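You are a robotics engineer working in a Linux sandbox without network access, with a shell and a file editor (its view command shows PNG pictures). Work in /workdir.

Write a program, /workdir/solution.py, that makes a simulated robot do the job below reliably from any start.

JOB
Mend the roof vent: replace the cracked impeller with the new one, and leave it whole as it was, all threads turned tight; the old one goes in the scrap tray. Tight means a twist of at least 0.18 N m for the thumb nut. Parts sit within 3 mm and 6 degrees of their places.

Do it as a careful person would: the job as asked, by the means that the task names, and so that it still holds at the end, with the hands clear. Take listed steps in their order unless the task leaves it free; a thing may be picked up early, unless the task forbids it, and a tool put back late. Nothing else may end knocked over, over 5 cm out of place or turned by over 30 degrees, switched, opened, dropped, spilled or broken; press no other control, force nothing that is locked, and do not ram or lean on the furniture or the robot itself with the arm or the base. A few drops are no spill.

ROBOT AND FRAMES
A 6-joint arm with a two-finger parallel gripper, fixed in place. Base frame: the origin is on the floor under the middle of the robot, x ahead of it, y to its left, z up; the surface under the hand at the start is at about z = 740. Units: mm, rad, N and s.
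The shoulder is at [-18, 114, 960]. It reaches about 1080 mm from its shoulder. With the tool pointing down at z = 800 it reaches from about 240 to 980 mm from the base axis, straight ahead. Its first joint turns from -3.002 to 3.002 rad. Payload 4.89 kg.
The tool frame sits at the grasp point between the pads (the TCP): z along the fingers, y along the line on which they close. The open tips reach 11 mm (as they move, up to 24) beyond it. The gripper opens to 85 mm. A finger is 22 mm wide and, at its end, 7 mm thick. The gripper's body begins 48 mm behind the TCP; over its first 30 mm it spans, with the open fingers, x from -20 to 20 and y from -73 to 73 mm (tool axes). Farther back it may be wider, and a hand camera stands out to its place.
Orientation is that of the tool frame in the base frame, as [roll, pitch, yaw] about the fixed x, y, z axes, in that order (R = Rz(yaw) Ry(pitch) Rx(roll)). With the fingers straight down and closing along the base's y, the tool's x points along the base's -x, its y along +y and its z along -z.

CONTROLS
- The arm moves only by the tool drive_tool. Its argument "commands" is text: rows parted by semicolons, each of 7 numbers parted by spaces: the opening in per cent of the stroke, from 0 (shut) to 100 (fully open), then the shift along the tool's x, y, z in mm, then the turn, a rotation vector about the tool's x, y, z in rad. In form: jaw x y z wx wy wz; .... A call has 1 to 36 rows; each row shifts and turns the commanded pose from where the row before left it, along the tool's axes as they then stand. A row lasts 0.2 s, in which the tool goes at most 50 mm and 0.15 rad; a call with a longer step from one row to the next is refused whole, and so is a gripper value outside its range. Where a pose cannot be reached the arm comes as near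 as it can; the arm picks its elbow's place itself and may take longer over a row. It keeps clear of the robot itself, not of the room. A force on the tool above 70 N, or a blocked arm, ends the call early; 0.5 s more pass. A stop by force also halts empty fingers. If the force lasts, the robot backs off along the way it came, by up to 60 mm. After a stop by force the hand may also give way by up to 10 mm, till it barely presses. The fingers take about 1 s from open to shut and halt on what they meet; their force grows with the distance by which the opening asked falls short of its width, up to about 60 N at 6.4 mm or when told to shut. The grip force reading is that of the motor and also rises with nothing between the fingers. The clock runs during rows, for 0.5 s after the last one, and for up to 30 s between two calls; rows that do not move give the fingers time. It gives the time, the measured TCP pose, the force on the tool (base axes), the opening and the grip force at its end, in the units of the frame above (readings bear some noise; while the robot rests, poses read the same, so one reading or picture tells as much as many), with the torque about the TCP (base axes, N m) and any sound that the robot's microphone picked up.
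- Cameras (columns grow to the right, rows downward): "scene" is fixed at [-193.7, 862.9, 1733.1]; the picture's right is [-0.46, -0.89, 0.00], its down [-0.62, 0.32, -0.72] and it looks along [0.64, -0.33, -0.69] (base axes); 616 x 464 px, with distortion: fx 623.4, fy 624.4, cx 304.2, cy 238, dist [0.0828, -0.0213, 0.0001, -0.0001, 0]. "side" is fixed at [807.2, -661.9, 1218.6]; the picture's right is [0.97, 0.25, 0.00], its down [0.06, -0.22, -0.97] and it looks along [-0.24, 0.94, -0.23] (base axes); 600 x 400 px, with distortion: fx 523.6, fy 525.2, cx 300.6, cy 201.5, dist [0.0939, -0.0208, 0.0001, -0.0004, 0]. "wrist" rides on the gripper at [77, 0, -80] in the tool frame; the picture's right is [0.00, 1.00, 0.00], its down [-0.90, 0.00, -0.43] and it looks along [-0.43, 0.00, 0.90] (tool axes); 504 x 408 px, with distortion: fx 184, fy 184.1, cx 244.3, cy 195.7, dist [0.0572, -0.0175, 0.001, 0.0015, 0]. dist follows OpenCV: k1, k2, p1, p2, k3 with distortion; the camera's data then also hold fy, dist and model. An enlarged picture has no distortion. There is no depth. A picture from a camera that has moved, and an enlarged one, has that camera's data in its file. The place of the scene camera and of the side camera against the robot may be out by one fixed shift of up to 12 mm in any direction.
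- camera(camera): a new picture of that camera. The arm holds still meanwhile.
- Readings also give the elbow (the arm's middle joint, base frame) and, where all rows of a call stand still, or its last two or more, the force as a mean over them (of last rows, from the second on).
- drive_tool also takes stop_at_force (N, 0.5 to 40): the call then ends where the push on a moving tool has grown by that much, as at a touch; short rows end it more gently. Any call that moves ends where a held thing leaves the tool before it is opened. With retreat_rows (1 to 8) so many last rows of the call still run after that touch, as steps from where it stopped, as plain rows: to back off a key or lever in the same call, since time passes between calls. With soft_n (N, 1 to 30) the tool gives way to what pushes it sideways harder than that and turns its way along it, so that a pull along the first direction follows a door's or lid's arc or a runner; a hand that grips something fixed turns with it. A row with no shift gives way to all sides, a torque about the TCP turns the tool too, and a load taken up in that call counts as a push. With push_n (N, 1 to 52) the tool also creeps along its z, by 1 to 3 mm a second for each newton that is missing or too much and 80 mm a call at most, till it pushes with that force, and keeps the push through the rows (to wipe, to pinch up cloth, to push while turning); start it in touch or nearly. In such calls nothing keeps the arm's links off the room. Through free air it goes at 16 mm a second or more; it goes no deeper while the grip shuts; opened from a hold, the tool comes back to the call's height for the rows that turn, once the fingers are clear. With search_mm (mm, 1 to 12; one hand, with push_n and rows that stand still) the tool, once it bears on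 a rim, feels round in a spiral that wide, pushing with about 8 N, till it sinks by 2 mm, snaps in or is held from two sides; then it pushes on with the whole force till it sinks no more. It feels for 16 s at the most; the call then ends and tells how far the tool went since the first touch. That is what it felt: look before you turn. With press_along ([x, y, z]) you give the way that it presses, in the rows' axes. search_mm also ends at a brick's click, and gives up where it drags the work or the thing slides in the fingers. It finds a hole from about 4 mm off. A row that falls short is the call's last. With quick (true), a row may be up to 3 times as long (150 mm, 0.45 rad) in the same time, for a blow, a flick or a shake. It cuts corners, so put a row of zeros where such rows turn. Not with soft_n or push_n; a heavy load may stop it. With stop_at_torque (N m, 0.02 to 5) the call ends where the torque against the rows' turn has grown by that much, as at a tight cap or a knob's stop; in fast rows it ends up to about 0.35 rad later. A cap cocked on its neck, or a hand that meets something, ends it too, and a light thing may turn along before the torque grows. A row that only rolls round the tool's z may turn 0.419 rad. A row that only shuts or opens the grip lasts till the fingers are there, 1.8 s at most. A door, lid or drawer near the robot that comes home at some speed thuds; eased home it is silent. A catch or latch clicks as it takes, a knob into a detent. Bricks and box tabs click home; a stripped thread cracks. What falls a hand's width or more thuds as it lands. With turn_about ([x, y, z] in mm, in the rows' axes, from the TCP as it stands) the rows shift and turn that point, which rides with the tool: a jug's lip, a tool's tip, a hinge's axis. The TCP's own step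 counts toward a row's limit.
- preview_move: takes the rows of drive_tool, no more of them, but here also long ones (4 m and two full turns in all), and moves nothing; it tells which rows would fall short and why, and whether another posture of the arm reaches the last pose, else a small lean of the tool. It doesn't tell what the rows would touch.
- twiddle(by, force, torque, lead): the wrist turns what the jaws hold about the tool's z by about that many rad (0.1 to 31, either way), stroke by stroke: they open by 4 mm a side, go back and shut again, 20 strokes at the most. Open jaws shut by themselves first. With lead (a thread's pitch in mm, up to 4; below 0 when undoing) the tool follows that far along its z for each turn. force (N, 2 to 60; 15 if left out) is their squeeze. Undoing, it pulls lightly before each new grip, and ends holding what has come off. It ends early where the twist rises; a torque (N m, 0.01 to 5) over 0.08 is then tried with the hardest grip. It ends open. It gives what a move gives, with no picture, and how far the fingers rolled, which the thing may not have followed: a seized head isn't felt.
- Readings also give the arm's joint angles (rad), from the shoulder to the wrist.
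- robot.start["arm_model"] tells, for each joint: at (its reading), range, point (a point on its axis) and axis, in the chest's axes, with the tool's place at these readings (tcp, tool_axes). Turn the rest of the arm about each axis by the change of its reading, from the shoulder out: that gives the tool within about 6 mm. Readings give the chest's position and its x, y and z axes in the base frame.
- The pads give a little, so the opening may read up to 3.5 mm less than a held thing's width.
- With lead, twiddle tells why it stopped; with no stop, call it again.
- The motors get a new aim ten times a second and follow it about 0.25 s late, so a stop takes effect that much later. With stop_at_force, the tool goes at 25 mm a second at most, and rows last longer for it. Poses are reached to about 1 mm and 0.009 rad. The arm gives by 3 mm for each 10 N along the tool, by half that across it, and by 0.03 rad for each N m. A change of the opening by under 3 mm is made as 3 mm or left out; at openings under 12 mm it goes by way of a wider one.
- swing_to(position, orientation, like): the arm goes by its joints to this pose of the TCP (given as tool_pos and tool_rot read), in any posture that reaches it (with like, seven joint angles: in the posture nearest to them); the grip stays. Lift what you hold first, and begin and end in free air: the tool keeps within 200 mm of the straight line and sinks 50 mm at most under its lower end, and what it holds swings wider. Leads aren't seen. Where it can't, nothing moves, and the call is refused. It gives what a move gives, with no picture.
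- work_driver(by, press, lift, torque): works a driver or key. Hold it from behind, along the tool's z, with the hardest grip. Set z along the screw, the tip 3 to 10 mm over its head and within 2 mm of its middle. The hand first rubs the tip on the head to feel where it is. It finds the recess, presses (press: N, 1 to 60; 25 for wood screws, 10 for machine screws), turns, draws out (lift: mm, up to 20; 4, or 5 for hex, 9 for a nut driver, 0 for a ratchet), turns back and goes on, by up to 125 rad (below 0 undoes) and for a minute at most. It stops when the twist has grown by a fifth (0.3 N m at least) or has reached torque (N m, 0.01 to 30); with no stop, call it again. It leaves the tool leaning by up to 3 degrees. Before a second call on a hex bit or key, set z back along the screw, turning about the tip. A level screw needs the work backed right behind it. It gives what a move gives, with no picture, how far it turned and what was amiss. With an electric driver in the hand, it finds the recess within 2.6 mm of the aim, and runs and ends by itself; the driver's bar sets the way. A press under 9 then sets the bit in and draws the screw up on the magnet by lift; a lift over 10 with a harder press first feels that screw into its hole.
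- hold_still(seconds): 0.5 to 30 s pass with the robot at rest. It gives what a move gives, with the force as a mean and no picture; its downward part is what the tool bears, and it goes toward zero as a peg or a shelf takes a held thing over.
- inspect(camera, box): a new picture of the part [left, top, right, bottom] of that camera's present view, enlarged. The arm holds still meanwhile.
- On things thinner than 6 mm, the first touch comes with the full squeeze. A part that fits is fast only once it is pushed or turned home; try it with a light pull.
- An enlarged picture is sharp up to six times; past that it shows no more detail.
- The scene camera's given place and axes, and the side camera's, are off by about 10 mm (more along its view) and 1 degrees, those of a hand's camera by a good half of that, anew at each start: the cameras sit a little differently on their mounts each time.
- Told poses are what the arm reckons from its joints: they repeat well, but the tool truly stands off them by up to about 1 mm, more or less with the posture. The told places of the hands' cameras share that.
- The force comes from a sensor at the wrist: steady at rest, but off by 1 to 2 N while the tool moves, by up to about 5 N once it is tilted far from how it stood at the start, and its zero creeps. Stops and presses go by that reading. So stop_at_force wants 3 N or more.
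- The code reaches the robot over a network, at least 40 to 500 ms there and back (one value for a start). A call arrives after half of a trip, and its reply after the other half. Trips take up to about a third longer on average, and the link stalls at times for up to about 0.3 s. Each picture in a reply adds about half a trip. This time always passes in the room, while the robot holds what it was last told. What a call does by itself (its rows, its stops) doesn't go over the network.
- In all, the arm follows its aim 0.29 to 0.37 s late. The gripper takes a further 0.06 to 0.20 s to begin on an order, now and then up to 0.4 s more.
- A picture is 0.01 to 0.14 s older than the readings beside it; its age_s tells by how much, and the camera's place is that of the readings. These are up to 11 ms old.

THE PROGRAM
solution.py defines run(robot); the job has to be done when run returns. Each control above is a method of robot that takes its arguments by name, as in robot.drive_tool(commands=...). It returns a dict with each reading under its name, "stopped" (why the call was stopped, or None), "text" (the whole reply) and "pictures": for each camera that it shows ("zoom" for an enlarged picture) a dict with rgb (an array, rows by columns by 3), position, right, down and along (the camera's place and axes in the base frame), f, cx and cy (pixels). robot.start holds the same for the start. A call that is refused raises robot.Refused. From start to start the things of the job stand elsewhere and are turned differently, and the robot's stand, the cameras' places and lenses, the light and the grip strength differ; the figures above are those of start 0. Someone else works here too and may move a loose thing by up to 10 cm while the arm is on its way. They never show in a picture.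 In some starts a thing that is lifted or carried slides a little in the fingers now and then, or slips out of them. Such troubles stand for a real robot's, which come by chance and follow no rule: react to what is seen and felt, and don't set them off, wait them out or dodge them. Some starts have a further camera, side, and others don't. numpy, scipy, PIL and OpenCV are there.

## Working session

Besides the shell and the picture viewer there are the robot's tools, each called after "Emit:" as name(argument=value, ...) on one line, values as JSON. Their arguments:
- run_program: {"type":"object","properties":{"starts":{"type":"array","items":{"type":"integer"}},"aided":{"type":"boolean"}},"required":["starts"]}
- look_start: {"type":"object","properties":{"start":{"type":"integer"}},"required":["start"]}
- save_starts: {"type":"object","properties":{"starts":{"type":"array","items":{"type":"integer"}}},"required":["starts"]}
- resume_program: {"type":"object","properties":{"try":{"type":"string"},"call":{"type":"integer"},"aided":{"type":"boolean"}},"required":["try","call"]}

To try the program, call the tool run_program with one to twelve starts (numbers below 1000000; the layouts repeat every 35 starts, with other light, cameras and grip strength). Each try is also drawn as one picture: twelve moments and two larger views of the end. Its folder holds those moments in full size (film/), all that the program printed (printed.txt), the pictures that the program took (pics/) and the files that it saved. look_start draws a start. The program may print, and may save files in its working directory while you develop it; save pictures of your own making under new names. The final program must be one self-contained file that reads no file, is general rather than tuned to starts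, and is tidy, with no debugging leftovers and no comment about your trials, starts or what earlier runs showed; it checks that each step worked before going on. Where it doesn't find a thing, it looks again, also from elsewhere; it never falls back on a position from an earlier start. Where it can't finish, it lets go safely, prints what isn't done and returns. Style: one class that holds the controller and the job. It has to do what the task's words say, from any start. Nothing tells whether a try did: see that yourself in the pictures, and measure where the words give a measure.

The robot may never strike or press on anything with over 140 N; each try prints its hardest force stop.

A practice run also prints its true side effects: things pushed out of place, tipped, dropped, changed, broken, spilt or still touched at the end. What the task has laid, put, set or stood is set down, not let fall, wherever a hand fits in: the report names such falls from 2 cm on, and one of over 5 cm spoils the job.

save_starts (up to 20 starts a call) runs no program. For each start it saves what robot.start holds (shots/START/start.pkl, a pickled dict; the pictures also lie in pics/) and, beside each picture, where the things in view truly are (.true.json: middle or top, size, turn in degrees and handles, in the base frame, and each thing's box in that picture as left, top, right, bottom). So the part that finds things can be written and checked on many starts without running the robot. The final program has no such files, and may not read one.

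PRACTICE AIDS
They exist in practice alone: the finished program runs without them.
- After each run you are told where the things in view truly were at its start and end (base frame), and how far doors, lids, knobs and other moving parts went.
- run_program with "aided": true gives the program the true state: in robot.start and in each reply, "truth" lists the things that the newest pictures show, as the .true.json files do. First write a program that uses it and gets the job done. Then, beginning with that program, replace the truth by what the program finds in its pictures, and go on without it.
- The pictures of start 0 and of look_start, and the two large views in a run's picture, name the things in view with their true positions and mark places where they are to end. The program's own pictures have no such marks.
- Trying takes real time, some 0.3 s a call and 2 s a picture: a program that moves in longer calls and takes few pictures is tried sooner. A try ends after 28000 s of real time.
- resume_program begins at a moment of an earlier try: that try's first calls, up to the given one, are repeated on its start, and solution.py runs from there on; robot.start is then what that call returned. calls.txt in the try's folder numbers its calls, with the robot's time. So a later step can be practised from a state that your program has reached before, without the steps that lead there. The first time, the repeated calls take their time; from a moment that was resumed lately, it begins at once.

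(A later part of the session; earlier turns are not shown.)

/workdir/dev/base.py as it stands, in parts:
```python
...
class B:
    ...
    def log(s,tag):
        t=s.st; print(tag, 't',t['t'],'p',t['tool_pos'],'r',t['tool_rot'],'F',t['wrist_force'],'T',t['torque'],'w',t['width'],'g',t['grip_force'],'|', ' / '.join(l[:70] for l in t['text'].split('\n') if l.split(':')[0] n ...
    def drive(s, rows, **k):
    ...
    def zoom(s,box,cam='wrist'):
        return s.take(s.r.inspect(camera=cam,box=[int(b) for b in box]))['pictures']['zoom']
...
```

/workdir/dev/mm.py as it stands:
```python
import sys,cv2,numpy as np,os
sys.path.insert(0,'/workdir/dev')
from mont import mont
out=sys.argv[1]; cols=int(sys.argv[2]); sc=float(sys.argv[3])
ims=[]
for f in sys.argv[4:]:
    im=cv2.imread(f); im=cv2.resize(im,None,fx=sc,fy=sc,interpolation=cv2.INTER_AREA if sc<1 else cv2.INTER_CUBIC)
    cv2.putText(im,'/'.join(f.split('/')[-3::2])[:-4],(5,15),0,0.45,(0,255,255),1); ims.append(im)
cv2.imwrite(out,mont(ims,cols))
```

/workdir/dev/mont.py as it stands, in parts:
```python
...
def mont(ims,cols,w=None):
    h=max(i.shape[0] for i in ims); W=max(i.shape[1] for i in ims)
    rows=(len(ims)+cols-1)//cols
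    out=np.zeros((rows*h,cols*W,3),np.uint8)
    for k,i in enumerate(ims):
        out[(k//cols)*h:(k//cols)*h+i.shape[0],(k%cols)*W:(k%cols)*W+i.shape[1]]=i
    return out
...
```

Emit:
run_program(starts=[1,2,4,6,17,28], aided=true)

```text
start 1: the program ran to its end; ended at 35 s after 29 calls; force stops 0; side effects: none; picture: runs/012_start1/film.png
truly, at the start (base frame, mm): new impeller middle [357.0, 739.0, 759.0], turned -54.0 degrees; vent cowl middle [491.0, 612.0, 831.0], turned -45.0 degrees; cracked impeller middle [492.0, 611.0, 795.0], turned -45.0 degrees; scrap top [619.0, 470.0, 744.0], turned -45.0 degrees
truly, at the end (base frame, mm): new impeller middle [357.0, 739.0, 759.0], turned -54.0 degrees; vent cowl middle [491.0, 612.0, 831.0], turned -45.0 degrees; cracked impeller middle [492.0, 611.0, 795.0], turned -45.0 degrees; scrap top [619.0, 470.0, 744.0], turned -45.0 degrees; scrap tray middle [619.0, 470.0, 755.0], turned -45.0 degrees; leaflet middle [626.0, 832.0, 873.0], turned -47.0 degrees; lock collar middle [733.0, 365.0, 748.0], turned -45.0 degrees; lock collar middle [779.0, 412.0, 748.0], turned -45.0 degrees; lock collar middle [686.0, 318.0, 748.0], turned -45.0 degrees; lock collar middle [826.0, 458.0, 748.0], turned -45.0 degrees; yellow valve middle [783.0, 303.0, 779.0], turned -45.0 degrees; blue valve middle [822.0, 341.0, 779.0], turned -45.0 degrees
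survey t 2.4 p [366.2, 455.7, 1050.3] r [-3.138, 0.0, -2.246] F [-0.7, 0.2, -0.4] T [-0.03, -0.11, -0.01] w 85.1 g 0.0 | 
survey t 5.0 p [415.5, 518.4, 999.5] r [3.138, 0.201, -2.248] F [-0.3, -0.8, -0.6] T [0.16, -0.1, 0.02] w 85.1 g 0.0 | 
view t 7.8 p [490.5, 612.0, 959.2] r [-3.14, -0.005, -2.248] F [0.1, 0.2, 0.0] T [-0.02, -0.01, -0.01] w 85.1 g 0.0 | 
  still t 9.0 p [490.4, 611.7, 959.2] r [-3.14, -0.004, -2.248] F [-0.1, 0.2, -0.1] T [-0.04, -0.01, -0.01] w 85.1 g 0.0 | mean force: [-0.21, 0.21, -0.07]
view t 10.2 p [517.9, 565.5, 915.6] r [-3.141, -0.004, -2.248] F [-0.8, 0.0, 0.1] T [-0.01, -0.14, 0.01] w 85.1 g 0.1 | 
  still t 11.4 p [518.0, 565.4, 915.6] r [-3.14, -0.004, -2.248] F [-1.0, 0.1, -0.3] T [-0.02, -0.14, -0.01] w 85.1 g 0.1 | mean force: [-1.01, 0.15, -0.14]
view t 12.8 p [439.5, 627.4, 915.5] r [3.138, 0.003, -2.248] F [0.3, 0.0, -0.6] T [0.02, 0.03, 0.0] w 85.1 g 0.1 | 
  still t 14.0 p [439.4, 627.4, 915.4] r [3.136, 0.003, -2.248] F [0.2, 0.3, -0.3] T [-0.03, 0.01, 0.0] w 85.1 g 0.0 | mean force: [0.22, -0.03, -0.39]
view t 17.8 p [491.6, 611.7, 915.7] r [-3.138, -0.002, -0.246] F [-0.2, 0.2, -0.5] T [-0.03, -0.02, 0.0] w 85.1 g 0.0 | 
  still t 19.0 p [491.5, 611.7, 915.8] r [-3.138, -0.003, -0.248] F [-0.4, 0.1, -0.6] T [-0.01, -0.05, 0.0] w 85.1 g 0.1 | mean force: [-0.33, 0.2, -0.44]
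view t 21.4 p [490.6, 613.0, 915.5] r [3.136, 0.002, 0.698] F [-0.3, -0.2, -0.6] T [0.03, -0.04, 0.01] w 85.1 g 0.0 | out of reach, approached as far as the arm can: row 8 (row 8: joint 6 
  still t 22.6 p [490.7, 612.9, 915.5] r [3.136, 0.002, 0.698] F [-0.1, -0.1, -0.9] T [0.0, -0.03, 0.0] w 85.1 g 0.0 | mean force: [-0.3, -0.13, -0.73]
view t 27.9 p [490.6, 612.7, 904.4] r [3.138, 0.002, -2.244] F [-0.3, 0.4, 0.0] T [-0.07, -0.05, 0.0] w 85.1 g 0.1 | 
  still t 29.1 p [490.6, 612.7, 904.6] r [3.138, 0.002, -2.244] F [-0.3, 0.4, 0.0] T [-0.05, -0.04, 0.01] w 85.1 g 0.0 | mean force: [-0.29, 0.3, -0.08]
touch t 34.1 p [491.7, 612.0, 896.9] r [3.138, 0.002, -2.244] F [-0.5, 0.4, 0.7] T [-0.05, -0.07, 0.0] w 0.0 g 38.9 | stopped in row 1: the force on the tool changed by as much as was aske

start 2: the program ran to its end; ended at 35 s after 29 calls; force stops 0; side effects: none; picture: runs/012_start2/film.png
truly, at the start (base frame, mm): new impeller middle [538.0, 726.0, 759.0], turned 45.0 degrees; vent cowl middle [704.0, 612.0, 831.0], turned -45.0 degrees; cracked impeller middle [705.0, 611.0, 795.0], turned -45.0 degrees; scrap top [831.0, 470.0, 744.0], turned -45.0 degrees
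truly, at the end (base frame, mm): new impeller middle [538.0, 726.0, 759.0], turned 45.0 degrees; vent cowl middle [704.0, 612.0, 831.0], turned -45.0 degrees; cracked impeller middle [705.0, 611.0, 795.0], turned -45.0 degrees; scrap top [831.0, 470.0, 744.0], turned -45.0 degrees; scrap tray middle [831.0, 470.0, 755.0], turned -45.0 degrees; leaflet middle [930.0, 728.0, 873.0], turned -50.0 degrees; lock collar middle [945.0, 365.0, 748.0], turned -45.0 degrees; lock collar middle [991.0, 412.0, 748.0], turned -45.0 degrees; lock collar middle [898.0, 318.0, 748.0], turned -45.0 degrees; lock collar middle [1038.0, 458.0, 748.0], turned -45.0 degrees; yellow valve middle [996.0, 303.0, 779.0], turned -45.0 degrees; blue valve middle [1034.0, 341.0, 779.0], turned -45.0 degrees
survey t 2.9 p [553.1, 481.4, 1049.9] r [-3.138, -0.003, -2.426] F [0.1, -0.8, -1.6] T [0.13, 0.0, -0.01] w 85.2 g 0.1 | 
survey t 5.5 p [613.8, 533.7, 999.8] r [3.138, 0.193, -2.427] F [-0.3, -1.0, -0.6] T [0.16, -0.06, 0.0] w 85.2 g 0.1 | 
view t 8.3 p [703.6, 611.5, 960.2] r [3.141, 0.005, -2.426] F [-0.6, -0.7, -1.9] T [0.09, -0.09, 0.01] w 85.2 g 0.1 | 
  still t 9.4 p [703.8, 611.4, 960.1] r [3.141, 0.005, -2.426] F [-0.6, -1.0, -1.3] T [0.12, -0.08, 0.0] w 85.2 g 0.0 | mean force: [-0.63, -0.78, -1.33]
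view t 10.7 p [721.6, 561.5, 914.7] r [3.14, 0.0, -2.428] F [0.2, -1.4, -1.0] T [0.2, 0.03, 0.0] w 85.2 g 0.0 | 
  still t 11.8 p [721.7, 561.7, 915.0] r [3.142, 0.002, -2.428] F [-0.1, -1.1, -0.6] T [0.16, 0.0, 0.01] w 85.2 g 0.1 | mean force: [0.06, -1.14, -0.64]
view t 13.4 p [656.0, 636.6, 915.3] r [-3.14, 0.002, -2.428] F [-0.4, -1.1, -0.8] T [0.16, -0.06, 0.01] w 85.2 g 0.1 | 
  still t 14.5 p [656.1, 636.4, 915.4] r [3.141, 0.002, -2.428] F [-0.5, -1.0, -0.7] T [0.14, -0.07, 0.01] w 85.2 g 0.0 | mean force: [-0.46, -1.08, -0.7]
view t 18.4 p [704.3, 612.4, 914.6] r [3.135, 0.0, -0.417] F [-0.8, -0.5, -0.5] T [0.06, -0.14, -0.01] w 85.2 g 0.1 | 
  still t 19.5 p [704.1, 612.3, 915.0] r [3.136, 0.0, -0.419] F [-0.6, -0.5, -0.1] T [0.05, -0.08, -0.01] w 85.2 g 0.0 | mean force: [-0.71, -0.49, 0.01]
view t 21.9 p [703.9, 613.1, 914.8] r [3.135, 0.002, 0.529] F [-0.3, -0.5, -0.4] T [0.07, -0.06, 0.0] w 85.2 g 0.0 | out of reach, approached as far as the arm can: row 8 (row 8: joint 6 
  still t 23.0 p [703.9, 613.1, 914.8] r [3.135, 0.001, 0.527] F [-0.3, -0.7, -0.6] T [0.1, -0.06, 0.0] w 85.2 g 0.1 | mean force: [-0.36, -0.61, -0.47]
view t 28.3 p [704.0, 613.2, 906.6] r [3.14, -0.005, -2.424] F [-0.2, -0.9, -0.2] T [0.13, -0.02, 0.0] w 85.2 g 0.1 | 
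  still t 29.4 p [704.0, 613.3, 906.7] r [3.14, -0.006, -2.423] F [-0.2, -0.8, -0.2] T [0.12, -0.03, 0.0] w 85.2 g 0.0 | mean force: [-0.28, -0.88, -0.22]
touch t 34.3 p [704.2, 611.7, 897.0] r [3.14, -0.006, -2.423] F [0.3, -0.6, 0.3] T [0.11, -0.01, 0.0] w 0.0 g 38.3 | stopped in row 1: the force on the tool changed by as much as was aske

start 4: the program ran to its end; ended at 35 s after 29 calls; force stops 0; side effects: none; picture: runs/012_start4/film.png
truly, at the start (base frame, mm): new impeller middle [558.0, 758.0, 759.0], turned 161.0 degrees; vent cowl middle [704.0, 612.0, 831.0], turned -45.0 degrees; cracked impeller middle [705.0, 611.0, 795.0], turned -45.0 degrees; scrap top [831.0, 470.0, 744.0], turned -45.0 degrees
truly, at the end (base frame, mm): new impeller middle [558.0, 758.0, 759.0], turned 161.0 degrees; vent cowl middle [704.0, 612.0, 831.0], turned -45.0 degrees; cracked impeller middle [705.0, 611.0, 795.0], turned -45.0 degrees; scrap top [831.0, 470.0, 744.0], turned -45.0 degrees; scrap tray middle [831.0, 470.0, 755.0], turned -45.0 degrees; leaflet middle [873.0, 864.0, 873.0], turned -41.0 degrees; lock collar middle [945.0, 365.0, 748.0], turned -45.0 degrees; lock collar middle [991.0, 412.0, 748.0], turned -45.0 degrees; lock collar middle [898.0, 318.0, 748.0], turned -45.0 degrees; lock collar middle [1038.0, 458.0, 748.0], turned -45.0 degrees; yellow valve middle [996.0, 303.0, 779.0], turned -45.0 degrees; blue valve middle [1034.0, 341.0, 779.0], turned -45.0 degrees
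survey t 2.5 p [553.1, 481.4, 1050.2] r [-3.138, -0.005, -2.423] F [0.1, -0.2, -0.6] T [0.05, 0.0, 0.0] w 85.0 g 0.1 | 
survey t 5.1 p [613.8, 533.5, 1000.2] r [3.138, 0.202, -2.433] F [0.2, 0.3, 0.0] T [-0.06, 0.02, 0.0] w 85.0 g 0.0 | 
view t 8.0 p [704.2, 612.4, 959.8] r [3.141, -0.004, -2.425] F [0.4, 0.2, 0.1] T [-0.04, 0.06, -0.01] w 85.0 g 0.1 | 
  still t 9.1 p [704.3, 612.2, 960.0] r [3.141, -0.004, -2.425] F [0.3, 0.3, -0.2] T [-0.04, 0.04, 0.01] w 85.0 g 0.1 | mean force: [0.32, 0.12, -0.27]
view t 10.5 p [721.3, 561.1, 915.1] r [-3.138, 0.004, -2.424] F [0.3, 0.2, -0.6] T [-0.03, 0.04, 0.0] w 85.0 g 0.1 | 
  still t 11.7 p [721.2, 561.2, 915.0] r [-3.136, 0.004, -2.424] F [0.4, 0.1, -0.6] T [0.0, 0.06, 0.0] w 85.0 g 0.0 | mean force: [0.17, 0.1, -0.49]
view t 13.1 p [656.4, 636.3, 915.9] r [3.138, 0.0, -2.424] F [-0.2, 0.0, -0.3] T [0.03, -0.03, 0.01] w 85.0 g 0.1 | 
  still t 14.2 p [656.4, 636.2, 915.9] r [3.136, 0.0, -2.424] F [-0.1, 0.0, -0.4] T [0.02, -0.03, 0.0] w 85.0 g 0.0 | mean force: [-0.07, 0.03, -0.35]
view t 18.0 p [703.7, 612.0, 915.0] r [-3.14, 0.002, -0.429] F [0.1, 0.0, -0.2] T [-0.02, 0.01, -0.01] w 85.0 g 0.0 | 
  still t 19.1 p [703.6, 611.9, 915.1] r [-3.14, 0.002, -0.431] F [0.0, 0.3, -0.5] T [-0.05, 0.0, -0.01] w 85.0 g 0.0 | mean force: [-0.08, 0.34, -0.23]
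view t 21.5 p [702.9, 613.0, 914.8] r [3.135, -0.003, 0.529] F [0.1, 0.2, -0.2] T [-0.02, 0.01, 0.0] w 85.0 g 0.1 | out of reach, approached as far as the arm can: row 8 (row 8: joint 6 
  still t 22.6 p [703.1, 612.9, 914.7] r [3.136, -0.004, 0.527] F [-0.3, 0.3, -0.2] T [-0.04, -0.04, 0.0] w 85.0 g 0.1 | mean force: [0.21, 0.26, -0.31]
view t 27.9 p [704.0, 612.8, 906.2] r [3.138, -0.002, -2.421] F [-0.2, 0.1, -0.1] T [-0.01, -0.02, 0.01] w 85.0 g 0.1 | 
  still t 29.0 p [704.0, 612.8, 906.1] r [3.138, -0.002, -2.421] F [-0.3, 0.0, 0.1] T [-0.01, -0.03, 0.01] w 85.0 g 0.1 | mean force: [-0.13, 0.07, -0.04]
touch t 34.1 p [704.1, 611.3, 897.2] r [3.138, -0.002, -2.421] F [0.3, 0.6, 1.0] T [-0.05, 0.04, 0.02] w 0.0 g 31.0 | stopped in row 1: the force on the tool changed by as much as was aske

start 6: the program ran to its end; ended at 43 s after 29 calls; force stops 0; side effects: none; picture: runs/012_start6/film.png
truly, at the start (base frame, mm): new impeller middle [510.0, 722.0, 759.0], turned -9.0 degrees; vent cowl middle [668.0, 647.0, 831.0], turned -45.0 degrees; cracked impeller middle [669.0, 646.0, 795.0], turned -45.0 degrees; scrap top [795.0, 506.0, 744.0], turned -45.0 degrees
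truly, at the end (base frame, mm): new impeller middle [510.0, 722.0, 759.0], turned -9.0 degrees; vent cowl middle [668.0, 647.0, 831.0], turned -45.0 degrees; cracked impeller middle [669.0, 646.0, 795.0], turned -45.0 degrees; scrap top [795.0, 506.0, 744.0], turned -45.0 degrees; scrap tray middle [795.0, 506.0, 755.0], turned -45.0 degrees; leaflet middle [846.0, 834.0, 873.0], turned -34.0 degrees; lock collar middle [909.0, 401.0, 748.0], turned -45.0 degrees; lock collar middle [956.0, 447.0, 748.0], turned -45.0 degrees; lock collar middle [863.0, 354.0, 748.0], turned -45.0 degrees; lock collar middle [1002.0, 494.0, 748.0], turned -45.0 degrees; yellow valve middle [960.0, 338.0, 779.0], turned -45.0 degrees; blue valve middle [998.0, 377.0, 779.0], turned -45.0 degrees
survey t 3.4 p [523.8, 507.9, 1049.6] r [-3.142, -0.003, -2.373] F [0.1, -0.4, 0.1] T [0.06, 0.01, 0.0] w 85.1 g 0.1 | 
survey t 6.4 p [582.0, 563.5, 1000.2] r [-3.14, 0.201, -2.37] F [-0.2, -0.3, 0.6] T [0.05, -0.05, 0.03] w 85.1 g 0.0 | 
view t 10.4 p [669.0, 646.8, 961.5] r [-3.138, 0.002, -2.37] F [0.1, -0.4, 0.3] T [0.07, 0.02, 0.0] w 85.1 g 0.1 | 
  still t 12.6 p [667.9, 646.6, 959.9] r [-3.138, 0.0, -2.37] F [0.1, -0.5, 0.1] T [0.07, 0.0, 0.01] w 85.1 g 0.0 | mean force: [0.09, -0.32, 0.21]
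view t 14.1 p [688.7, 597.6, 915.5] r [3.138, 0.002, -2.37] F [-0.1, -0.7, 1.1] T [0.09, -0.01, 0.02] w 85.1 g 0.1 | 
  still t 15.3 p [688.7, 597.6, 915.5] r [3.14, 0.002, -2.37] F [-0.2, -0.5, 0.4] T [0.09, -0.01, 0.02] w 85.1 g 0.0 | mean force: [-0.24, -0.55, 0.49]
view t 17.9 p [619.9, 668.1, 914.5] r [3.14, 0.002, -2.37] F [0.2, -0.1, 0.7] T [0.02, 0.01, 0.03] w 85.1 g 0.1 | 
  still t 20.0 p [618.8, 669.3, 915.0] r [3.14, 0.002, -2.37] F [0.1, -0.5, 0.1] T [0.09, 0.01, 0.02] w 85.1 g 0.1 | mean force: [0.01, -0.33, 0.49]
view t 24.1 p [667.8, 646.7, 914.9] r [3.14, 0.002, -0.373] F [0.1, -0.4, 0.3] T [0.06, 0.01, 0.02] w 85.1 g 0.1 | 
  still t 25.3 p [667.8, 646.7, 914.9] r [3.14, 0.0, -0.375] F [-0.1, -0.2, 0.3] T [0.04, -0.03, 0.02] w 85.1 g 0.0 | mean force: [-0.2, -0.31, 0.41]
view t 28.1 p [667.6, 647.7, 914.7] r [3.138, 0.002, 0.59] F [-0.1, -0.2, 0.2] T [0.04, -0.01, 0.02] w 85.1 g 0.1 | out of reach, approached as far as the arm can: row 8 (row 8: joint 6 
  still t 29.3 p [667.6, 647.8, 914.7] r [3.138, 0.0, 0.588] F [-0.1, 0.0, 0.1] T [0.0, -0.01, 0.02] w 85.1 g 0.1 | mean force: [-0.05, -0.31, 0.18]
view t 34.9 p [667.6, 647.4, 905.8] r [3.138, -0.004, -2.373] F [0.0, -0.2, 0.1] T [0.05, -0.03, 0.03] w 85.1 g 0.0 | 
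  still t 36.1 p [667.6, 647.5, 905.9] r [3.138, -0.003, -2.37] F [0.1, 0.0, 0.1] T [0.02, -0.01, 0.03] w 85.1 g 0.1 | mean force: [0.01, -0.35, 0.06]
touch t 41.8 p [668.0, 647.5, 896.3] r [3.138, -0.004, -2.375] F [0.5, -0.3, 0.7] T [0.06, 0.03, 0.02] w 0.0 g 35.5 | stopped in row 1: the force on the tool changed by as much as was aske

start 17: the program ran to its end; ended at 35 s after 29 calls; force stops 0; side effects: none; picture: runs/012_start17/film.png
truly, at the start (base frame, mm): new impeller middle [286.0, 524.0, 759.0], turned 40.0 degrees; vent cowl middle [527.0, 576.0, 831.0], turned -45.0 degrees; cracked impeller middle [528.0, 575.0, 795.0], turned -45.0 degrees; scrap top [654.0, 435.0, 744.0], turned -45.0 degrees
truly, at the end (base frame, mm): new impeller middle [286.0, 524.0, 759.0], turned 40.0 degrees; vent cowl middle [527.0, 576.0, 831.0], turned -45.0 degrees; cracked impeller middle [528.0, 575.0, 795.0], turned -45.0 degrees; scrap top [654.0, 435.0, 744.0], turned -45.0 degrees; scrap tray middle [654.0, 435.0, 755.0], turned -45.0 degrees; leaflet middle [695.0, 759.0, 873.0], turned -52.0 degrees; lock collar middle [768.0, 330.0, 748.0], turned -45.0 degrees; lock collar middle [815.0, 376.0, 748.0], turned -45.0 degrees; lock collar middle [721.0, 283.0, 748.0], turned -45.0 degrees; lock collar middle [861.0, 423.0, 748.0], turned -45.0 degrees; yellow valve middle [819.0, 267.0, 779.0], turned -45.0 degrees; blue valve middle [857.0, 305.0, 779.0], turned -45.0 degrees
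survey t 1.9 p [392.5, 428.7, 1050.1] r [-3.138, -0.002, -2.311] F [-0.1, 0.3, 0.1] T [-0.05, 0.01, 0.02] w 85.0 g 0.2 | 
survey t 4.6 p [445.3, 487.2, 1000.0] r [3.136, 0.202, -2.314] F [-0.1, 0.5, -0.5] T [-0.05, -0.03, 0.01] w 85.0 g 0.0 | 
view t 7.5 p [527.0, 576.4, 959.7] r [-3.136, -0.004, -2.313] F [-0.3, 0.6, 0.0] T [-0.12, -0.04, 0.01] w 85.0 g 0.1 | 
  still t 8.6 p [526.7, 576.4, 959.8] r [-3.137, 0.0, -2.312] F [-0.4, 0.3, 0.0] T [-0.06, -0.04, 0.0] w 85.0 g 0.2 | mean force: [-0.18, 0.16, -0.09]
view t 10.1 p [550.7, 527.7, 915.0] r [3.138, 0.003, -2.313] F [-0.3, 0.8, -0.1] T [-0.14, -0.03, 0.0] w 85.0 g 0.0 | 
  still t 11.3 p [550.7, 527.7, 914.9] r [3.14, 0.003, -2.313] F [-0.1, 0.7, -0.4] T [-0.12, 0.02, 0.0] w 85.0 g 0.1 | mean force: [-0.09, 0.78, -0.06]
view t 12.8 p [475.9, 594.6, 914.6] r [3.138, -0.005, -2.304] F [-0.1, 0.4, -0.1] T [-0.05, 0.02, 0.0] w 85.0 g 0.1 | 
  still t 13.9 p [476.0, 594.4, 914.6] r [3.136, -0.005, -2.304] F [0.2, 0.2, -0.2] T [-0.03, 0.05, -0.01] w 85.0 g 0.0 | mean force: [-0.08, 0.07, -0.24]
view t 17.9 p [527.4, 576.1, 915.3] r [-3.14, -0.003, -0.314] F [-0.4, 0.4, -0.3] T [-0.07, -0.03, -0.02] w 85.0 g 0.0 | 
  still t 19.0 p [527.4, 576.2, 915.3] r [-3.14, -0.003, -0.316] F [-0.3, 0.8, 0.1] T [-0.13, -0.02, -0.02] w 85.0 g 0.0 | mean force: [-0.2, 0.63, -0.13]
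view t 21.5 p [527.2, 577.1, 915.5] r [3.133, -0.002, 0.63] F [0.4, 0.0, -0.1] T [0.0, 0.09, -0.01] w 85.0 g 0.1 | out of reach, approached as far as the arm can: row 8 (row 8: joint 6 
  still t 22.7 p [527.1, 577.2, 915.4] r [3.134, -0.002, 0.628] F [-0.2, 0.4, -0.1] T [-0.06, 0.0, 0.0] w 85.0 g 0.1 | mean force: [-0.01, 0.12, -0.12]
view t 27.8 p [526.6, 576.0, 904.5] r [3.136, -0.004, -2.314] F [0.1, 0.6, 0.0] T [-0.06, 0.05, 0.0] w 85.0 g 0.1 | 
  still t 28.9 p [526.6, 576.0, 904.6] r [3.136, -0.003, -2.311] F [-0.1, 0.9, 0.2] T [-0.1, 0.02, 0.0] w 85.0 g 0.0 | mean force: [0.07, 0.66, 0.23]
touch t 34.1 p [526.9, 575.8, 897.4] r [3.136, -0.003, -2.311] F [-0.2, 0.4, 1.0] T [-0.06, 0.01, 0.02] w 0.0 g 41.3 | stopped in row 1: the force on the tool changed by as much as was aske

start 28: the program ran to its end; ended at 38 s after 29 calls; force stops 0; side effects: none; picture: runs/012_start28/film.png
truly, at the start (base frame, mm): new impeller middle [604.0, 624.0, 759.0], turned -9.0 degrees; vent cowl middle [704.0, 541.0, 831.0], turned -45.0 degrees; cracked impeller middle [705.0, 540.0, 795.0], turned -45.0 degrees; scrap top [831.0, 400.0, 744.0], turned -45.0 degrees
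truly, at the end (base frame, mm): new impeller middle [604.0, 624.0, 759.0], turned -9.0 degrees; vent cowl middle [704.0, 541.0, 831.0], turned -45.0 degrees; cracked impeller middle [705.0, 540.0, 795.0], turned -45.0 degrees; scrap top [831.0, 400.0, 744.0], turned -45.0 degrees; scrap tray middle [831.0, 400.0, 755.0], turned -45.0 degrees; leaflet middle [897.0, 716.0, 873.0], turned -46.0 degrees; lock collar middle [945.0, 294.0, 748.0], turned -45.0 degrees; lock collar middle [991.0, 341.0, 748.0], turned -45.0 degrees; lock collar middle [898.0, 247.0, 748.0], turned -45.0 degrees; lock collar middle [1038.0, 387.0, 748.0], turned -45.0 degrees; yellow valve middle [996.0, 232.0, 779.0], turned -45.0 degrees; blue valve middle [1034.0, 270.0, 779.0], turned -45.0 degrees; red valve middle [957.0, 194.0, 779.0], turned -45.0 degrees
survey t 3.5 p [544.8, 419.0, 1050.3] r [-3.137, 0.002, -2.485] F [-0.2, -0.1, 0.1] T [0.01, -0.03, 0.01] w 85.1 g 0.1 | 
survey t 6.9 p [609.3, 467.9, 999.6] r [3.14, 0.192, -2.485] F [-0.4, -0.2, 0.2] T [0.02, -0.04, 0.01] w 85.1 g 0.1 | 
view t 9.7 p [704.0, 541.8, 960.7] r [-3.141, 0.0, -2.487] F [0.3, 0.4, 0.3] T [-0.06, 0.04, 0.0] w 85.1 g 0.1 | 
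  still t 10.8 p [704.2, 541.8, 960.6] r [3.14, 0.002, -2.487] F [-0.5, 0.3, 0.1] T [-0.06, -0.06, 0.02] w 85.1 g 0.0 | mean force: [-0.19, 0.14, 0.23]
view t 12.2 p [718.0, 489.0, 915.1] r [3.14, 0.004, -2.487] F [-0.2, 0.4, 0.2] T [-0.07, -0.04, 0.01] w 85.1 g 0.1 | 
  still t 13.3 p [718.1, 488.9, 914.8] r [3.14, 0.002, -2.487] F [0.1, 0.5, -0.3] T [-0.07, -0.01, 0.01] w 85.1 g 0.1 | mean force: [-0.17, 0.33, -0.13]
view t 15.7 p [658.6, 568.0, 914.7] r [3.14, 0.002, -2.487] F [-0.1, 0.2, -0.4] T [-0.03, -0.02, 0.02] w 85.1 g 0.1 | 
  still t 17.6 p [657.7, 568.5, 914.8] r [3.14, 0.002, -2.487] F [-0.2, -0.1, -0.2] T [0.02, -0.03, 0.02] w 85.1 g 0.2 | mean force: [-0.06, -0.1, -0.09]
view t 21.5 p [704.6, 541.3, 914.4] r [3.138, 0.0, -0.482] F [-0.4, 0.5, 0.3] T [-0.07, -0.05, -0.01] w 85.1 g 0.1 | 
  still t 22.6 p [704.6, 541.4, 914.6] r [3.138, -0.001, -0.485] F [-0.5, 0.5, 0.2] T [-0.07, -0.08, 0.0] w 85.1 g 0.0 | mean force: [-0.32, 0.49, 0.29]
view t 25.0 p [703.6, 542.1, 914.6] r [3.137, 0.002, 0.464] F [-0.1, 0.4, 0.4] T [-0.05, -0.02, -0.01] w 85.1 g 0.1 | out of reach, approached as far as the arm can: row 8 (row 8: joint 6 
  still t 26.1 p [703.6, 542.0, 914.7] r [3.137, 0.002, 0.463] F [0.0, 0.3, 0.4] T [-0.04, 0.0, -0.01] w 85.1 g 0.1 | mean force: [-0.03, 0.21, 0.39]
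view t 31.4 p [703.1, 542.3, 906.1] r [3.138, 0.002, -2.494] F [-0.1, 0.3, 0.3] T [-0.05, -0.02, 0.01] w 85.1 g 0.0 | 
  still t 32.5 p [703.1, 542.3, 905.9] r [3.138, 0.002, -2.491] F [-0.1, 0.0, 0.6] T [-0.01, -0.03, 0.01] w 85.1 g 0.0 | mean force: [-0.17, 0.24, 0.46]
touch t 37.5 p [704.0, 541.7, 897.2] r [3.138, 0.0, -2.491] F [-0.3, 0.4, 1.1] T [-0.05, -0.08, 0.02] w 0.0 g 35.4 | stopped in row 1: the force on the tool changed by as much as was aske
```

```bash
cd /workdir; ls runs; cut -c1-110 runs/013*/printed.txt; grep -h touch runs/01[2-7]*/printed.txt | cut -c1-100; diff <(sed -n 157,160p runs/008_start1/calls.txt) <(sed -n 157,160p runs/009_start1/calls.txt)
```

```text
003_start1
004_start1
005_start1
006_start1
007_start1
008_start1
009_start1
010_start1
011_start1
012_start1
012_start17
012_start2
012_start28
012_start4
012_start6
touch t 34.1 p [491.7, 612.0, 896.9] r [3.138, 0.002, -2.244] F [-0.5, 0.4, 0.7] T [-0.05, -0.07, 0.
touch t 34.1 p [526.9, 575.8, 897.4] r [3.136, -0.003, -2.311] F [-0.2, 0.4, 1.0] T [-0.06, 0.01, 0.
touch t 34.3 p [704.2, 611.7, 897.0] r [3.14, -0.006, -2.423] F [0.3, -0.6, 0.3] T [0.11, -0.01, 0.0
touch t 37.5 p [704.0, 541.7, 897.2] r [3.138, 0.0, -2.491] F [-0.3, 0.4, 1.1] T [-0.05, -0.08, 0.02
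touch t 34.1 p [704.1, 611.3, 897.2] r [3.138, -0.002, -2.421] F [0.3, 0.6, 1.0] T [-0.05, 0.04, 0.0
touch t 41.8 p [668.0, 647.5, 896.3] r [3.138, -0.004, -2.375] F [0.5, -0.3, 0.7] T [0.06, 0.03, 0.0
2,4c2,4
< 158 496.0 s drive_tool
< 159 497.8 s drive_tool
< 160 498.7 s drive_tool
---
> 158 495.9 s drive_tool
> 159 497.7 s drive_tool
> 160 498.6 s drive_toolcut: 'runs/013*/printed.txt': No such file or directory
```

```bash
cd /workdir; python3 dev/mm.py dev/a.png 6 0.66 $(for s in 2 6 28 17; do ls runs/012_start$s/pics/*.png | tail -n 9 | sed -n '1p;2p;3p;4p;6p;9p'; done)
```

```text
(no output)
```

View /workdir/dev/a.png

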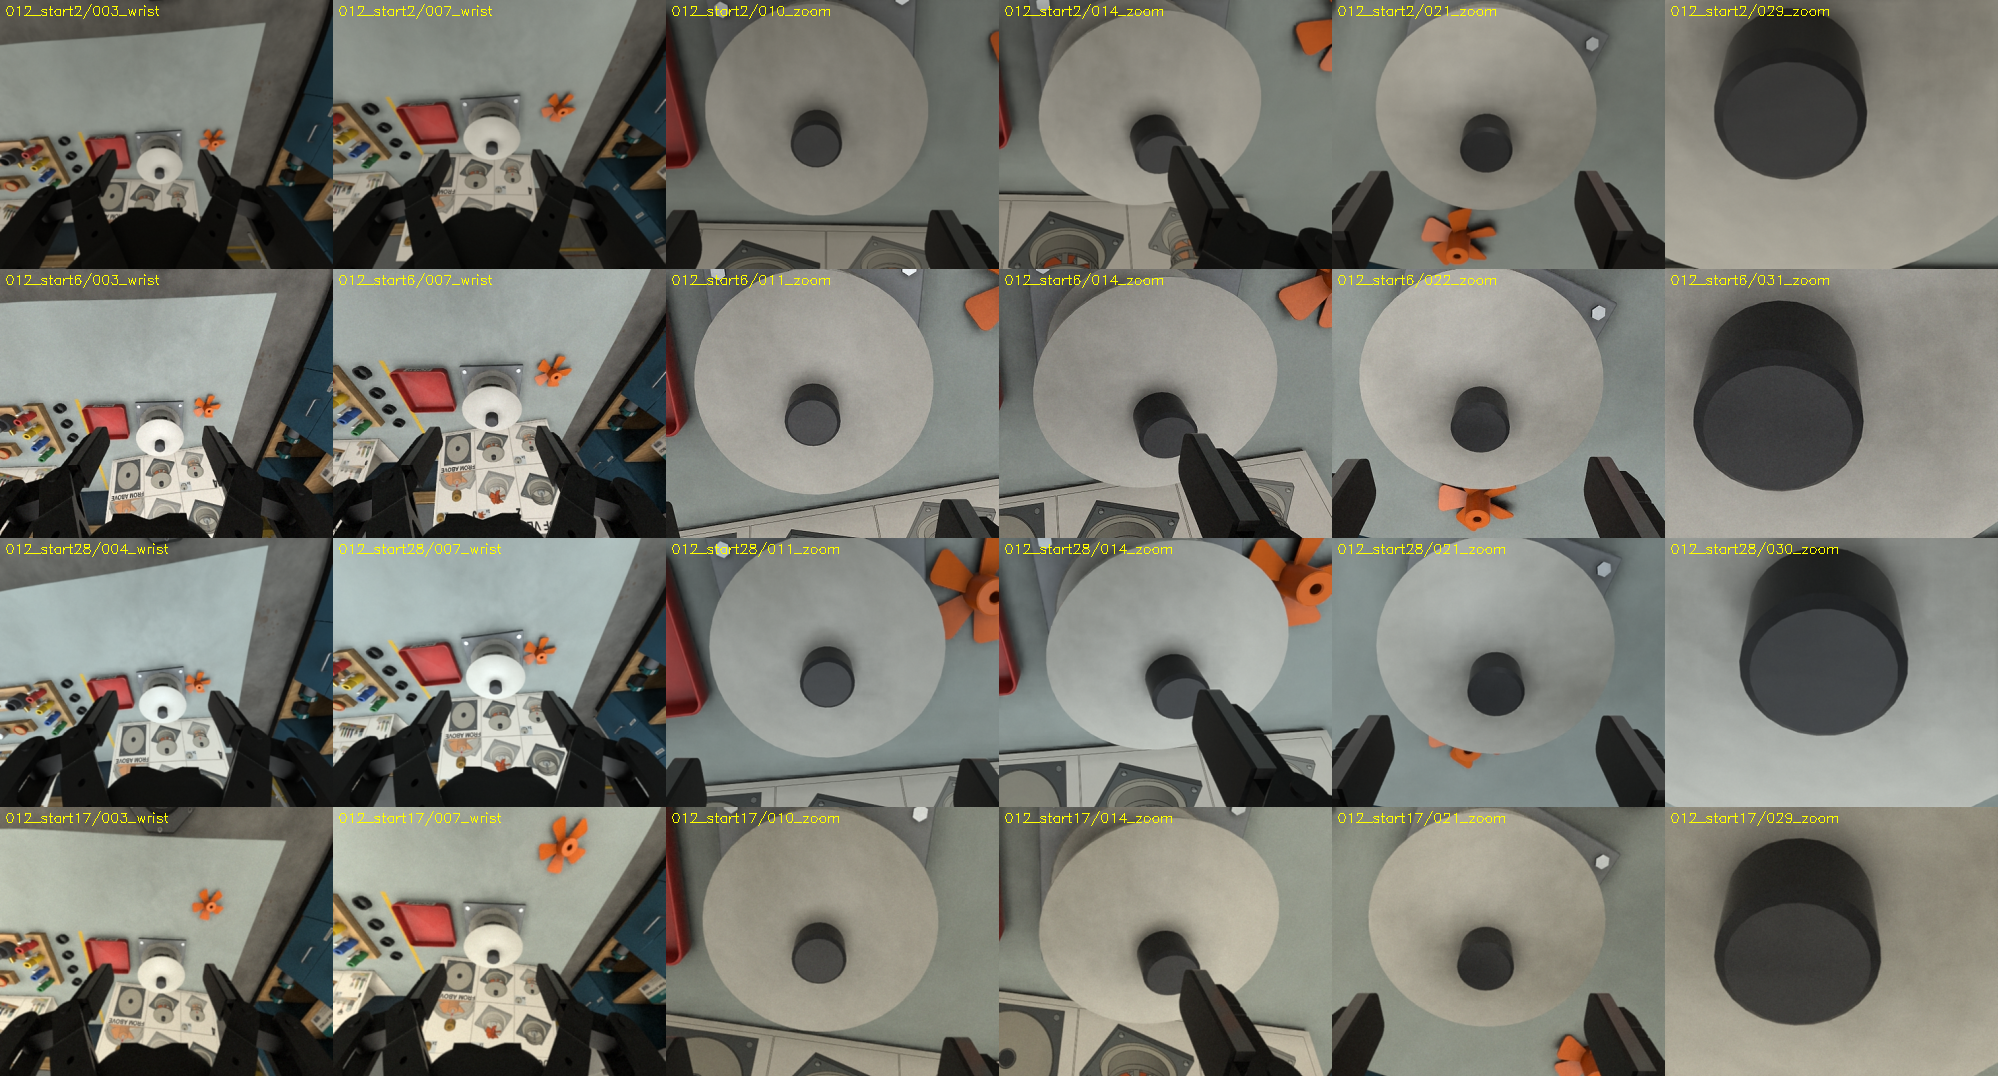

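```bash
cd /workdir; cat > dev/fitlib.py <<'E'
import numpy as np, cv2, json, glob
from scipy.spatial.transform import Rotation as Ro
from scipy.optimize import least_squares
from scipy.ndimage import map_coordinates
from types import SimpleNamespace as NS
np.set_printoptions(precision=2, suppress=True, linewidth=160)
def load(f):
    d=json.load(open(f[:-4]+'.json')); im=cv2.imread(f)[:,:,::-1]
    v=NS(rgb=im,pos=np.array(d['position']),R=np.array([d['right'],d['down'],d['along']]).T,f=d['f'],fy=d.get('fy',d['f']),cx=d['cx'],cy=d['cy'],dist=np.array(d.get('dist',[0]*5),float),name=f)
    g=cv2.GaussianBlur(np.sqrt(im.astype(np.float32))*16,(0,0),1.0)
    v.gx=cv2.Sobel(g,cv2.CV_32F,1,0)/8; v.gy=cv2.Sobel(g,cv2.CV_32F,0,1)/8
    return v
def campose(v,e):
    return v.pos+v.R@e[:3], v.R@Ro.from_rotvec(e[3:]).as_matrix()
def proj(v,P,e):
    pos,R=campose(v,e); q=(P-pos)@R; x=q[...,:2]/q[...,2:]
    r2=(x**2).sum(-1,keepdims=True); x=x*(1+v.dist[0]*r2+v.dist[1]*r2**2)
    return x*[v.f,v.fy]+[v.cx,v.cy]
def samp(im,uv):
    s=uv.shape[:-1]; uv=uv.reshape(s[0],-1,2).astype(np.float32)
    return cv2.remap(im,uv[...,0],uv[...,1],cv2.INTER_LINEAR).reshape(*s,-1)
def resp(v,uv,n):
    return np.linalg.norm(samp(v.gx,uv)*n[:,None,:1]+samp(v.gy,uv)*n[:,None,1:],axis=-1)
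def ring(r,h,a):
    return np.c_[r*np.cos(a),r*np.sin(a),h+0*a], np.c_[-np.sin(a),np.cos(a),0*a]
def edges(spec,D,c):
    # spec: list of (kind, rname, hname[, h2name]); c camera in the part's frame
    P=[];T=[];G=[]; az=np.arctan2(c[1],c[0]); d=np.hypot(c[0],c[1])
    for k,(kind,r,h,*o) in enumerate(spec):
        r=D[r]; h=D[h]; half=np.arccos(min(1,r/d))
        if kind=='all': p,t=ring(r,h,az+np.linspace(0,2*np.pi,60,endpoint=False))
        if kind=='near': p,t=ring(r,h,az+np.linspace(-half,half,30)*.9)
        if kind=='far': p,t=ring(r,h,az+np.linspace(half,2*np.pi-half,40))
        if kind=='side':
            hs=np.linspace(h,D[o[0]],10)[1:-1]; p=np.vstack([ring(r,hs,az+s*half+0*hs)[0] for s in(-1,1)]); t=np.tile([0,0,1.],(len(p),1))
        P.append(p);T.append(t);G+= [k]*len(p)
    return np.vstack(P),np.vstack(T),np.array(G)
def uvn(v,P,T,e):
    uv=proj(v,P,e); t=proj(v,P+0.1*T,e)-uv; t/=np.linalg.norm(t,axis=1,keepdims=True); return uv,t[:,::-1]*[1,-1]
def shift(v,uv,n,w,st=2):
    g=np.arange(-w,w+1,st); S=np.stack(np.meshgrid(g,g),-1).reshape(-1,2)
    r=resp(v,uv[:,None]+S,n); return S[np.argmax((r/(r+6)).mean(0))]
def snap(v,uv,n,w):
    s=np.arange(-w,w+.01,.25); r=resp(v,uv[:,None]+n[:,None]*s[:,None],n); k=r.argmax(1); ok=(k>0)&(k<len(s)-1)&(r.max(1)>1.5)
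    off=np.zeros(len(uv))
    for i in np.where(ok)[0]:
        lo,hi=max(0,k[i]-4),min(len(s),k[i]+5); ww=np.maximum(r[i,lo:hi]-.7*r[i,k[i]],0); off[i]=(ww*s[lo:hi]).sum()/ww.sum()
    return uv+n*off[:,None],ok,r.max(1)
def draw(v,uv,ok=None,sc=2):
    im=cv2.resize(v.rgb[:,:,::-1],None,fx=sc,fy=sc,interpolation=cv2.INTER_CUBIC)
    for i,p in enumerate(uv): cv2.circle(im,tuple(np.round(((p+.5)*sc-.5)*16).astype(int)),16,(0,255,0) if ok is None or ok[i] else (0,0,255),-1,cv2.LINE_AA,4)
    return im
def bundle(vs,spec,D,free,P0,e=np.zeros(6),fit_e=True,fixz=True,w0=50,own=False):
    obs=[]; Ps=[]
    for v,p in zip(vs,P0 if own else [P0]*len(vs)):
        p=np.array(p,float)
        for it,w in enumerate((5,4,3)):
            P,T,G=edges(spec,D,campose(v,e)[0]-p); uv,n=uvn(v,P+p,T,e)
            if it==0: uv=uv+shift(v,uv,n,w0)
            q,ok,_=snap(v,uv,n,w)
            p=least_squares(lambda x:((proj(v,P+x,e)-q)*n).sum(1)[ok],p,loss='cauchy',f_scale=.7).x
        obs.append((q,n,ok,campose(v,e)[0]-p)); Ps.append(p)
    nP=len(vs) if own else 1
    def unpack(x):
        D2=dict(D); D2.update(zip(free,x[6+3*nP:])); return (x[:6] if fit_e else e),x[6:6+3*nP].reshape(-1,3),D2
    def res(x,split=False):
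        e2,p,D2=unpack(x); out=[]
        for i,(v,(q,n,ok,c)) in enumerate(zip(vs,obs)):
            out.append(((proj(v,edges(spec,D2,c)[0]+p[i%nP],e2)-q)*n).sum(1)[ok])
        if split: return out
        return np.concatenate(out+[(x[:6]-e)/[50,50,50,.1,.1,.1],(p[:,2]-np.array(P0).reshape(-1,3)[:,2])*(3 if fixz else 0)]*1+([np.tile((p[:,2]-np.array(P0).reshape(-1,3)[:,2]),300)] if fixz else []))
    x=np.r_[e,np.ravel(Ps) if own else P0,[D[k] for k in free]]
    for rnd in range(4):
        x=least_squares(res,x,loss='cauchy',f_scale=.7,x_scale='jac').x
        e2,p,D2=unpack(x); obs=[]
        for i,v in enumerate(vs):
            c=campose(v,e2)[0]-p[i%nP]; P,T,G=edges(spec,D2,c); uv,n=uvn(v,P+p[i%nP],T,e2); q,ok,_=snap(v,uv,n,2.5); obs.append((q,n,ok,c))
    ims=[draw(v,proj(v,edges(spec,D2,o[3])[0]+p[i%nP],e2),o[2]) for i,(v,o) in enumerate(zip(vs,obs))]
    return e2,p,D2,[(round(float(np.median(abs(r))),2),len(r)) for r in res(x,True)],ims
E
cat > dev/t1.py <<'E'
import sys; sys.path.insert(0,'dev')
from fitlib import *; from mont import mont
spec=[('all','rt','0'),('far','R','hc'),('near','R','hb'),('side','R','hc','hb'),('far','RR','hr')]
D={'0':0,'rt':13.2,'R':15,'hc':-1.8,'hb':-22,'RR':74,'hr':-38}
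C={1:(491.4,611.6),2:(704,612),4:(704,612),6:(668,647),17:(527,576),28:(704,541)}
for s,c in C.items():
    vs=[load(f) for f in sorted(glob.glob(f'runs/012_start{s}/pics/*zoom.png'))]
    D2=D
    for k in range(2):
        e,p,D2,r,ims=bundle(vs,spec,D2,['rt','R','hc','hb','RR','hr'],[*c,873],e=np.zeros(6) if k==0 else e)
    print(s,e[:3],np.degrees(e[3:]),p,{k:round(float(x),2) for k,x in D2.items()},r)
    if s==1: cv2.imwrite('dev/a.png',mont([ims[i] for i in (0,1,3,6)],2))
E
python3 dev/t1.py
```

```text
1 [ 1.02 -2.69 -4.25] [ 0.41 -0.21 -0.71] [[492.07 612.13 873.  ]] {'0': 0.0, 'rt': 13.08, 'R': 14.89, 'hc': -2.27, 'hb': -21.37, 'RR': 73.98, 'hr': -36.41} [(0.22, 177), (0.25, 156), (0.18, 156), (0.4, 175), (0.22, 176), (0.29, 178), (0.27, 139)]
2 [  2.61   2.68 -12.73] [ 0.3   0.43 -0.02] [[703.39 610.92 873.  ]] {'0': 0.0, 'rt': 13.17, 'R': 14.85, 'hc': -2.47, 'hb': -21.62, 'RR': 73.95, 'hr': -36.55} [(0.22, 173), (0.29, 149), (0.35, 154), (0.2, 169), (0.13, 171), (0.22, 176), (0.38, 137)]
4 [ 4.39  0.56 -3.91] [ 0.15  0.01 -0.12] [[703.58 611.09 873.  ]] {'0': 0.0, 'rt': 13.11, 'R': 14.82, 'hc': -2.32, 'hb': -21.36, 'RR': 73.84, 'hr': -36.26} [(0.11, 173), (0.2, 164), (0.2, 160), (0.2, 168), (0.28, 170), (0.36, 177), (0.41, 139)]
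6 [ 5.61 -2.06  3.67] [-0.2  -0.08  0.64] [[668.39 647.35 873.  ]] {'0': 0.0, 'rt': 13.13, 'R': 14.93, 'hc': -2.24, 'hb': -21.41, 'RR': 73.98, 'hr': -36.21} [(0.4, 176), (0.34, 165), (0.28, 171), (0.17, 173), (0.16, 177), (0.27, 179), (0.33, 140)]
17 [ 3.37 -2.38  0.35] [-0.07 -0.22  0.17] [[527.05 576.71 873.  ]] {'0': 0.0, 'rt': 13.04, 'R': 14.84, 'hc': -2.24, 'hb': -21.29, 'RR': 74.05, 'hr': -36.55} [(0.17, 172), (0.24, 160), (0.22, 170), (0.4, 163), (0.37, 173), (0.22, 178), (0.37, 139)]
28 [-1.91  1.55  0.95] [ 0.08 -0.1  -0.2 ] [[703.14 540.8  873.  ]] {'0': 0.0, 'rt': 13.12, 'R': 14.85, 'hc': -2.32, 'hb': -21.55, 'RR': 73.99, 'hr': -36.54} [(0.32, 174), (0.25, 154), (0.25, 153), (0.3, 165), (0.23, 169), (0.27, 176), (0.42, 138)]
```

```bash
cd /workdir; cat > dev/t2.py <<'E'
import sys; sys.path.insert(0,'dev')
from fitlib import *; from mont import mont
e=np.r_[1.02,-2.69,-4.25,np.radians([0.41,-0.21,-0.71])]
out=[]
spec=[('all','rt','0'),('all','rb','0'),('far','R','hc'),('near','R','hb'),('near','R','hc'),('side','R','hc','hb')]
D={'0':0,'rt':12.8,'R':13.8,'hc':-1.2,'hb':-13,'rb':5.3}
vs=[load(f) for f in ['runs/005_start1/pics/043_zoom.png','runs/005_start1/pics/047_zoom.png','runs/005_start1/pics/050_zoom.png','runs/005_start1/pics/058_zoom.png']]
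for k in range(2): _,p,D,r,ims=bundle(vs,spec,D,['rt','R','hc','hb','rb'],[492,612,827],e=e,fit_e=False,fixz=False,w0=10)
print('nut',p,{k:round(float(x),2) for k,x in D.items()},r); out+=ims[1:3]
spec=[('all','rt','0'),('all','rb','0'),('far','R','hc'),('near','R','hc'),('side','R','hc','hs'),('far','ri','hi')]
D={'0':0,'rt':13,'R':14,'hc':-1,'hs':-16,'rb':5.5,'ri':4.5,'hi':-1}
vs=[load(f) for f in ['runs/008_start1/pics/146_zoom.png','runs/008_start1/pics/147_zoom.png']]
for k in range(2): _,p,D,r,ims=bundle(vs,spec,D,['rt','R','hc','rb','ri','hi'],[358,739,778],e=e,fit_e=False,fixz=True,w0=20)
print('hub',p,{k:round(float(x),2) for k,x in D.items()},r); out+=ims[:1]
spec=[('all','rt','0'),('far','R','hc'),('side','R','hc','hs'),('all','rm','hm')]
D={'0':0,'rt':3,'R':4,'hc':-1,'hs':-30,'rm':18.5,'hm':-48}
vs=[load(f) for f in ['runs/007_start1/pics/137_zoom.png','runs/007_start1/pics/141_zoom.png','runs/007_start1/pics/136_zoom.png']]
for k in range(2): _,p,D,r,ims=bundle(vs,spec,D,['rt','R','hc','rm','hm'],[492,612,824],e=e,fit_e=False,fixz=True,w0=4)
print('spindle',p,{k:round(float(x),2) for k,x in D.items()},r); out+=ims[1:2]
cv2.imwrite('dev/a.png',cv2.resize(mont(out,2),None,fx=.7,fy=.7,interpolation=cv2.INTER_AREA))
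E
python3 dev/t2.py
```

```text
nut [[492.28 612.14 826.57]] {'0': 0.0, 'rt': 12.98, 'R': 13.95, 'hc': -1.17, 'hb': -13.11, 'rb': 5.31} [(1.26, 185), (0.5, 207), (0.57, 205), (0.69, 218)]
hub [[357.3  740.11 778.  ]] {'0': 0.0, 'rt': 12.98, 'R': 13.93, 'hc': -1.14, 'hs': -16.0, 'rb': 5.3, 'ri': 4.29, 'hi': -1.08} [(0.18, 225), (0.16, 222)]
spindle [[492.19 612.33 823.77]] {'0': 0.0, 'rt': 2.99, 'R': 4.02, 'hc': -2.39, 'hs': -30.0, 'rm': 18.97, 'hm': -50.4} [(0.66, 142), (0.28, 176), (0.64, 149)]
```

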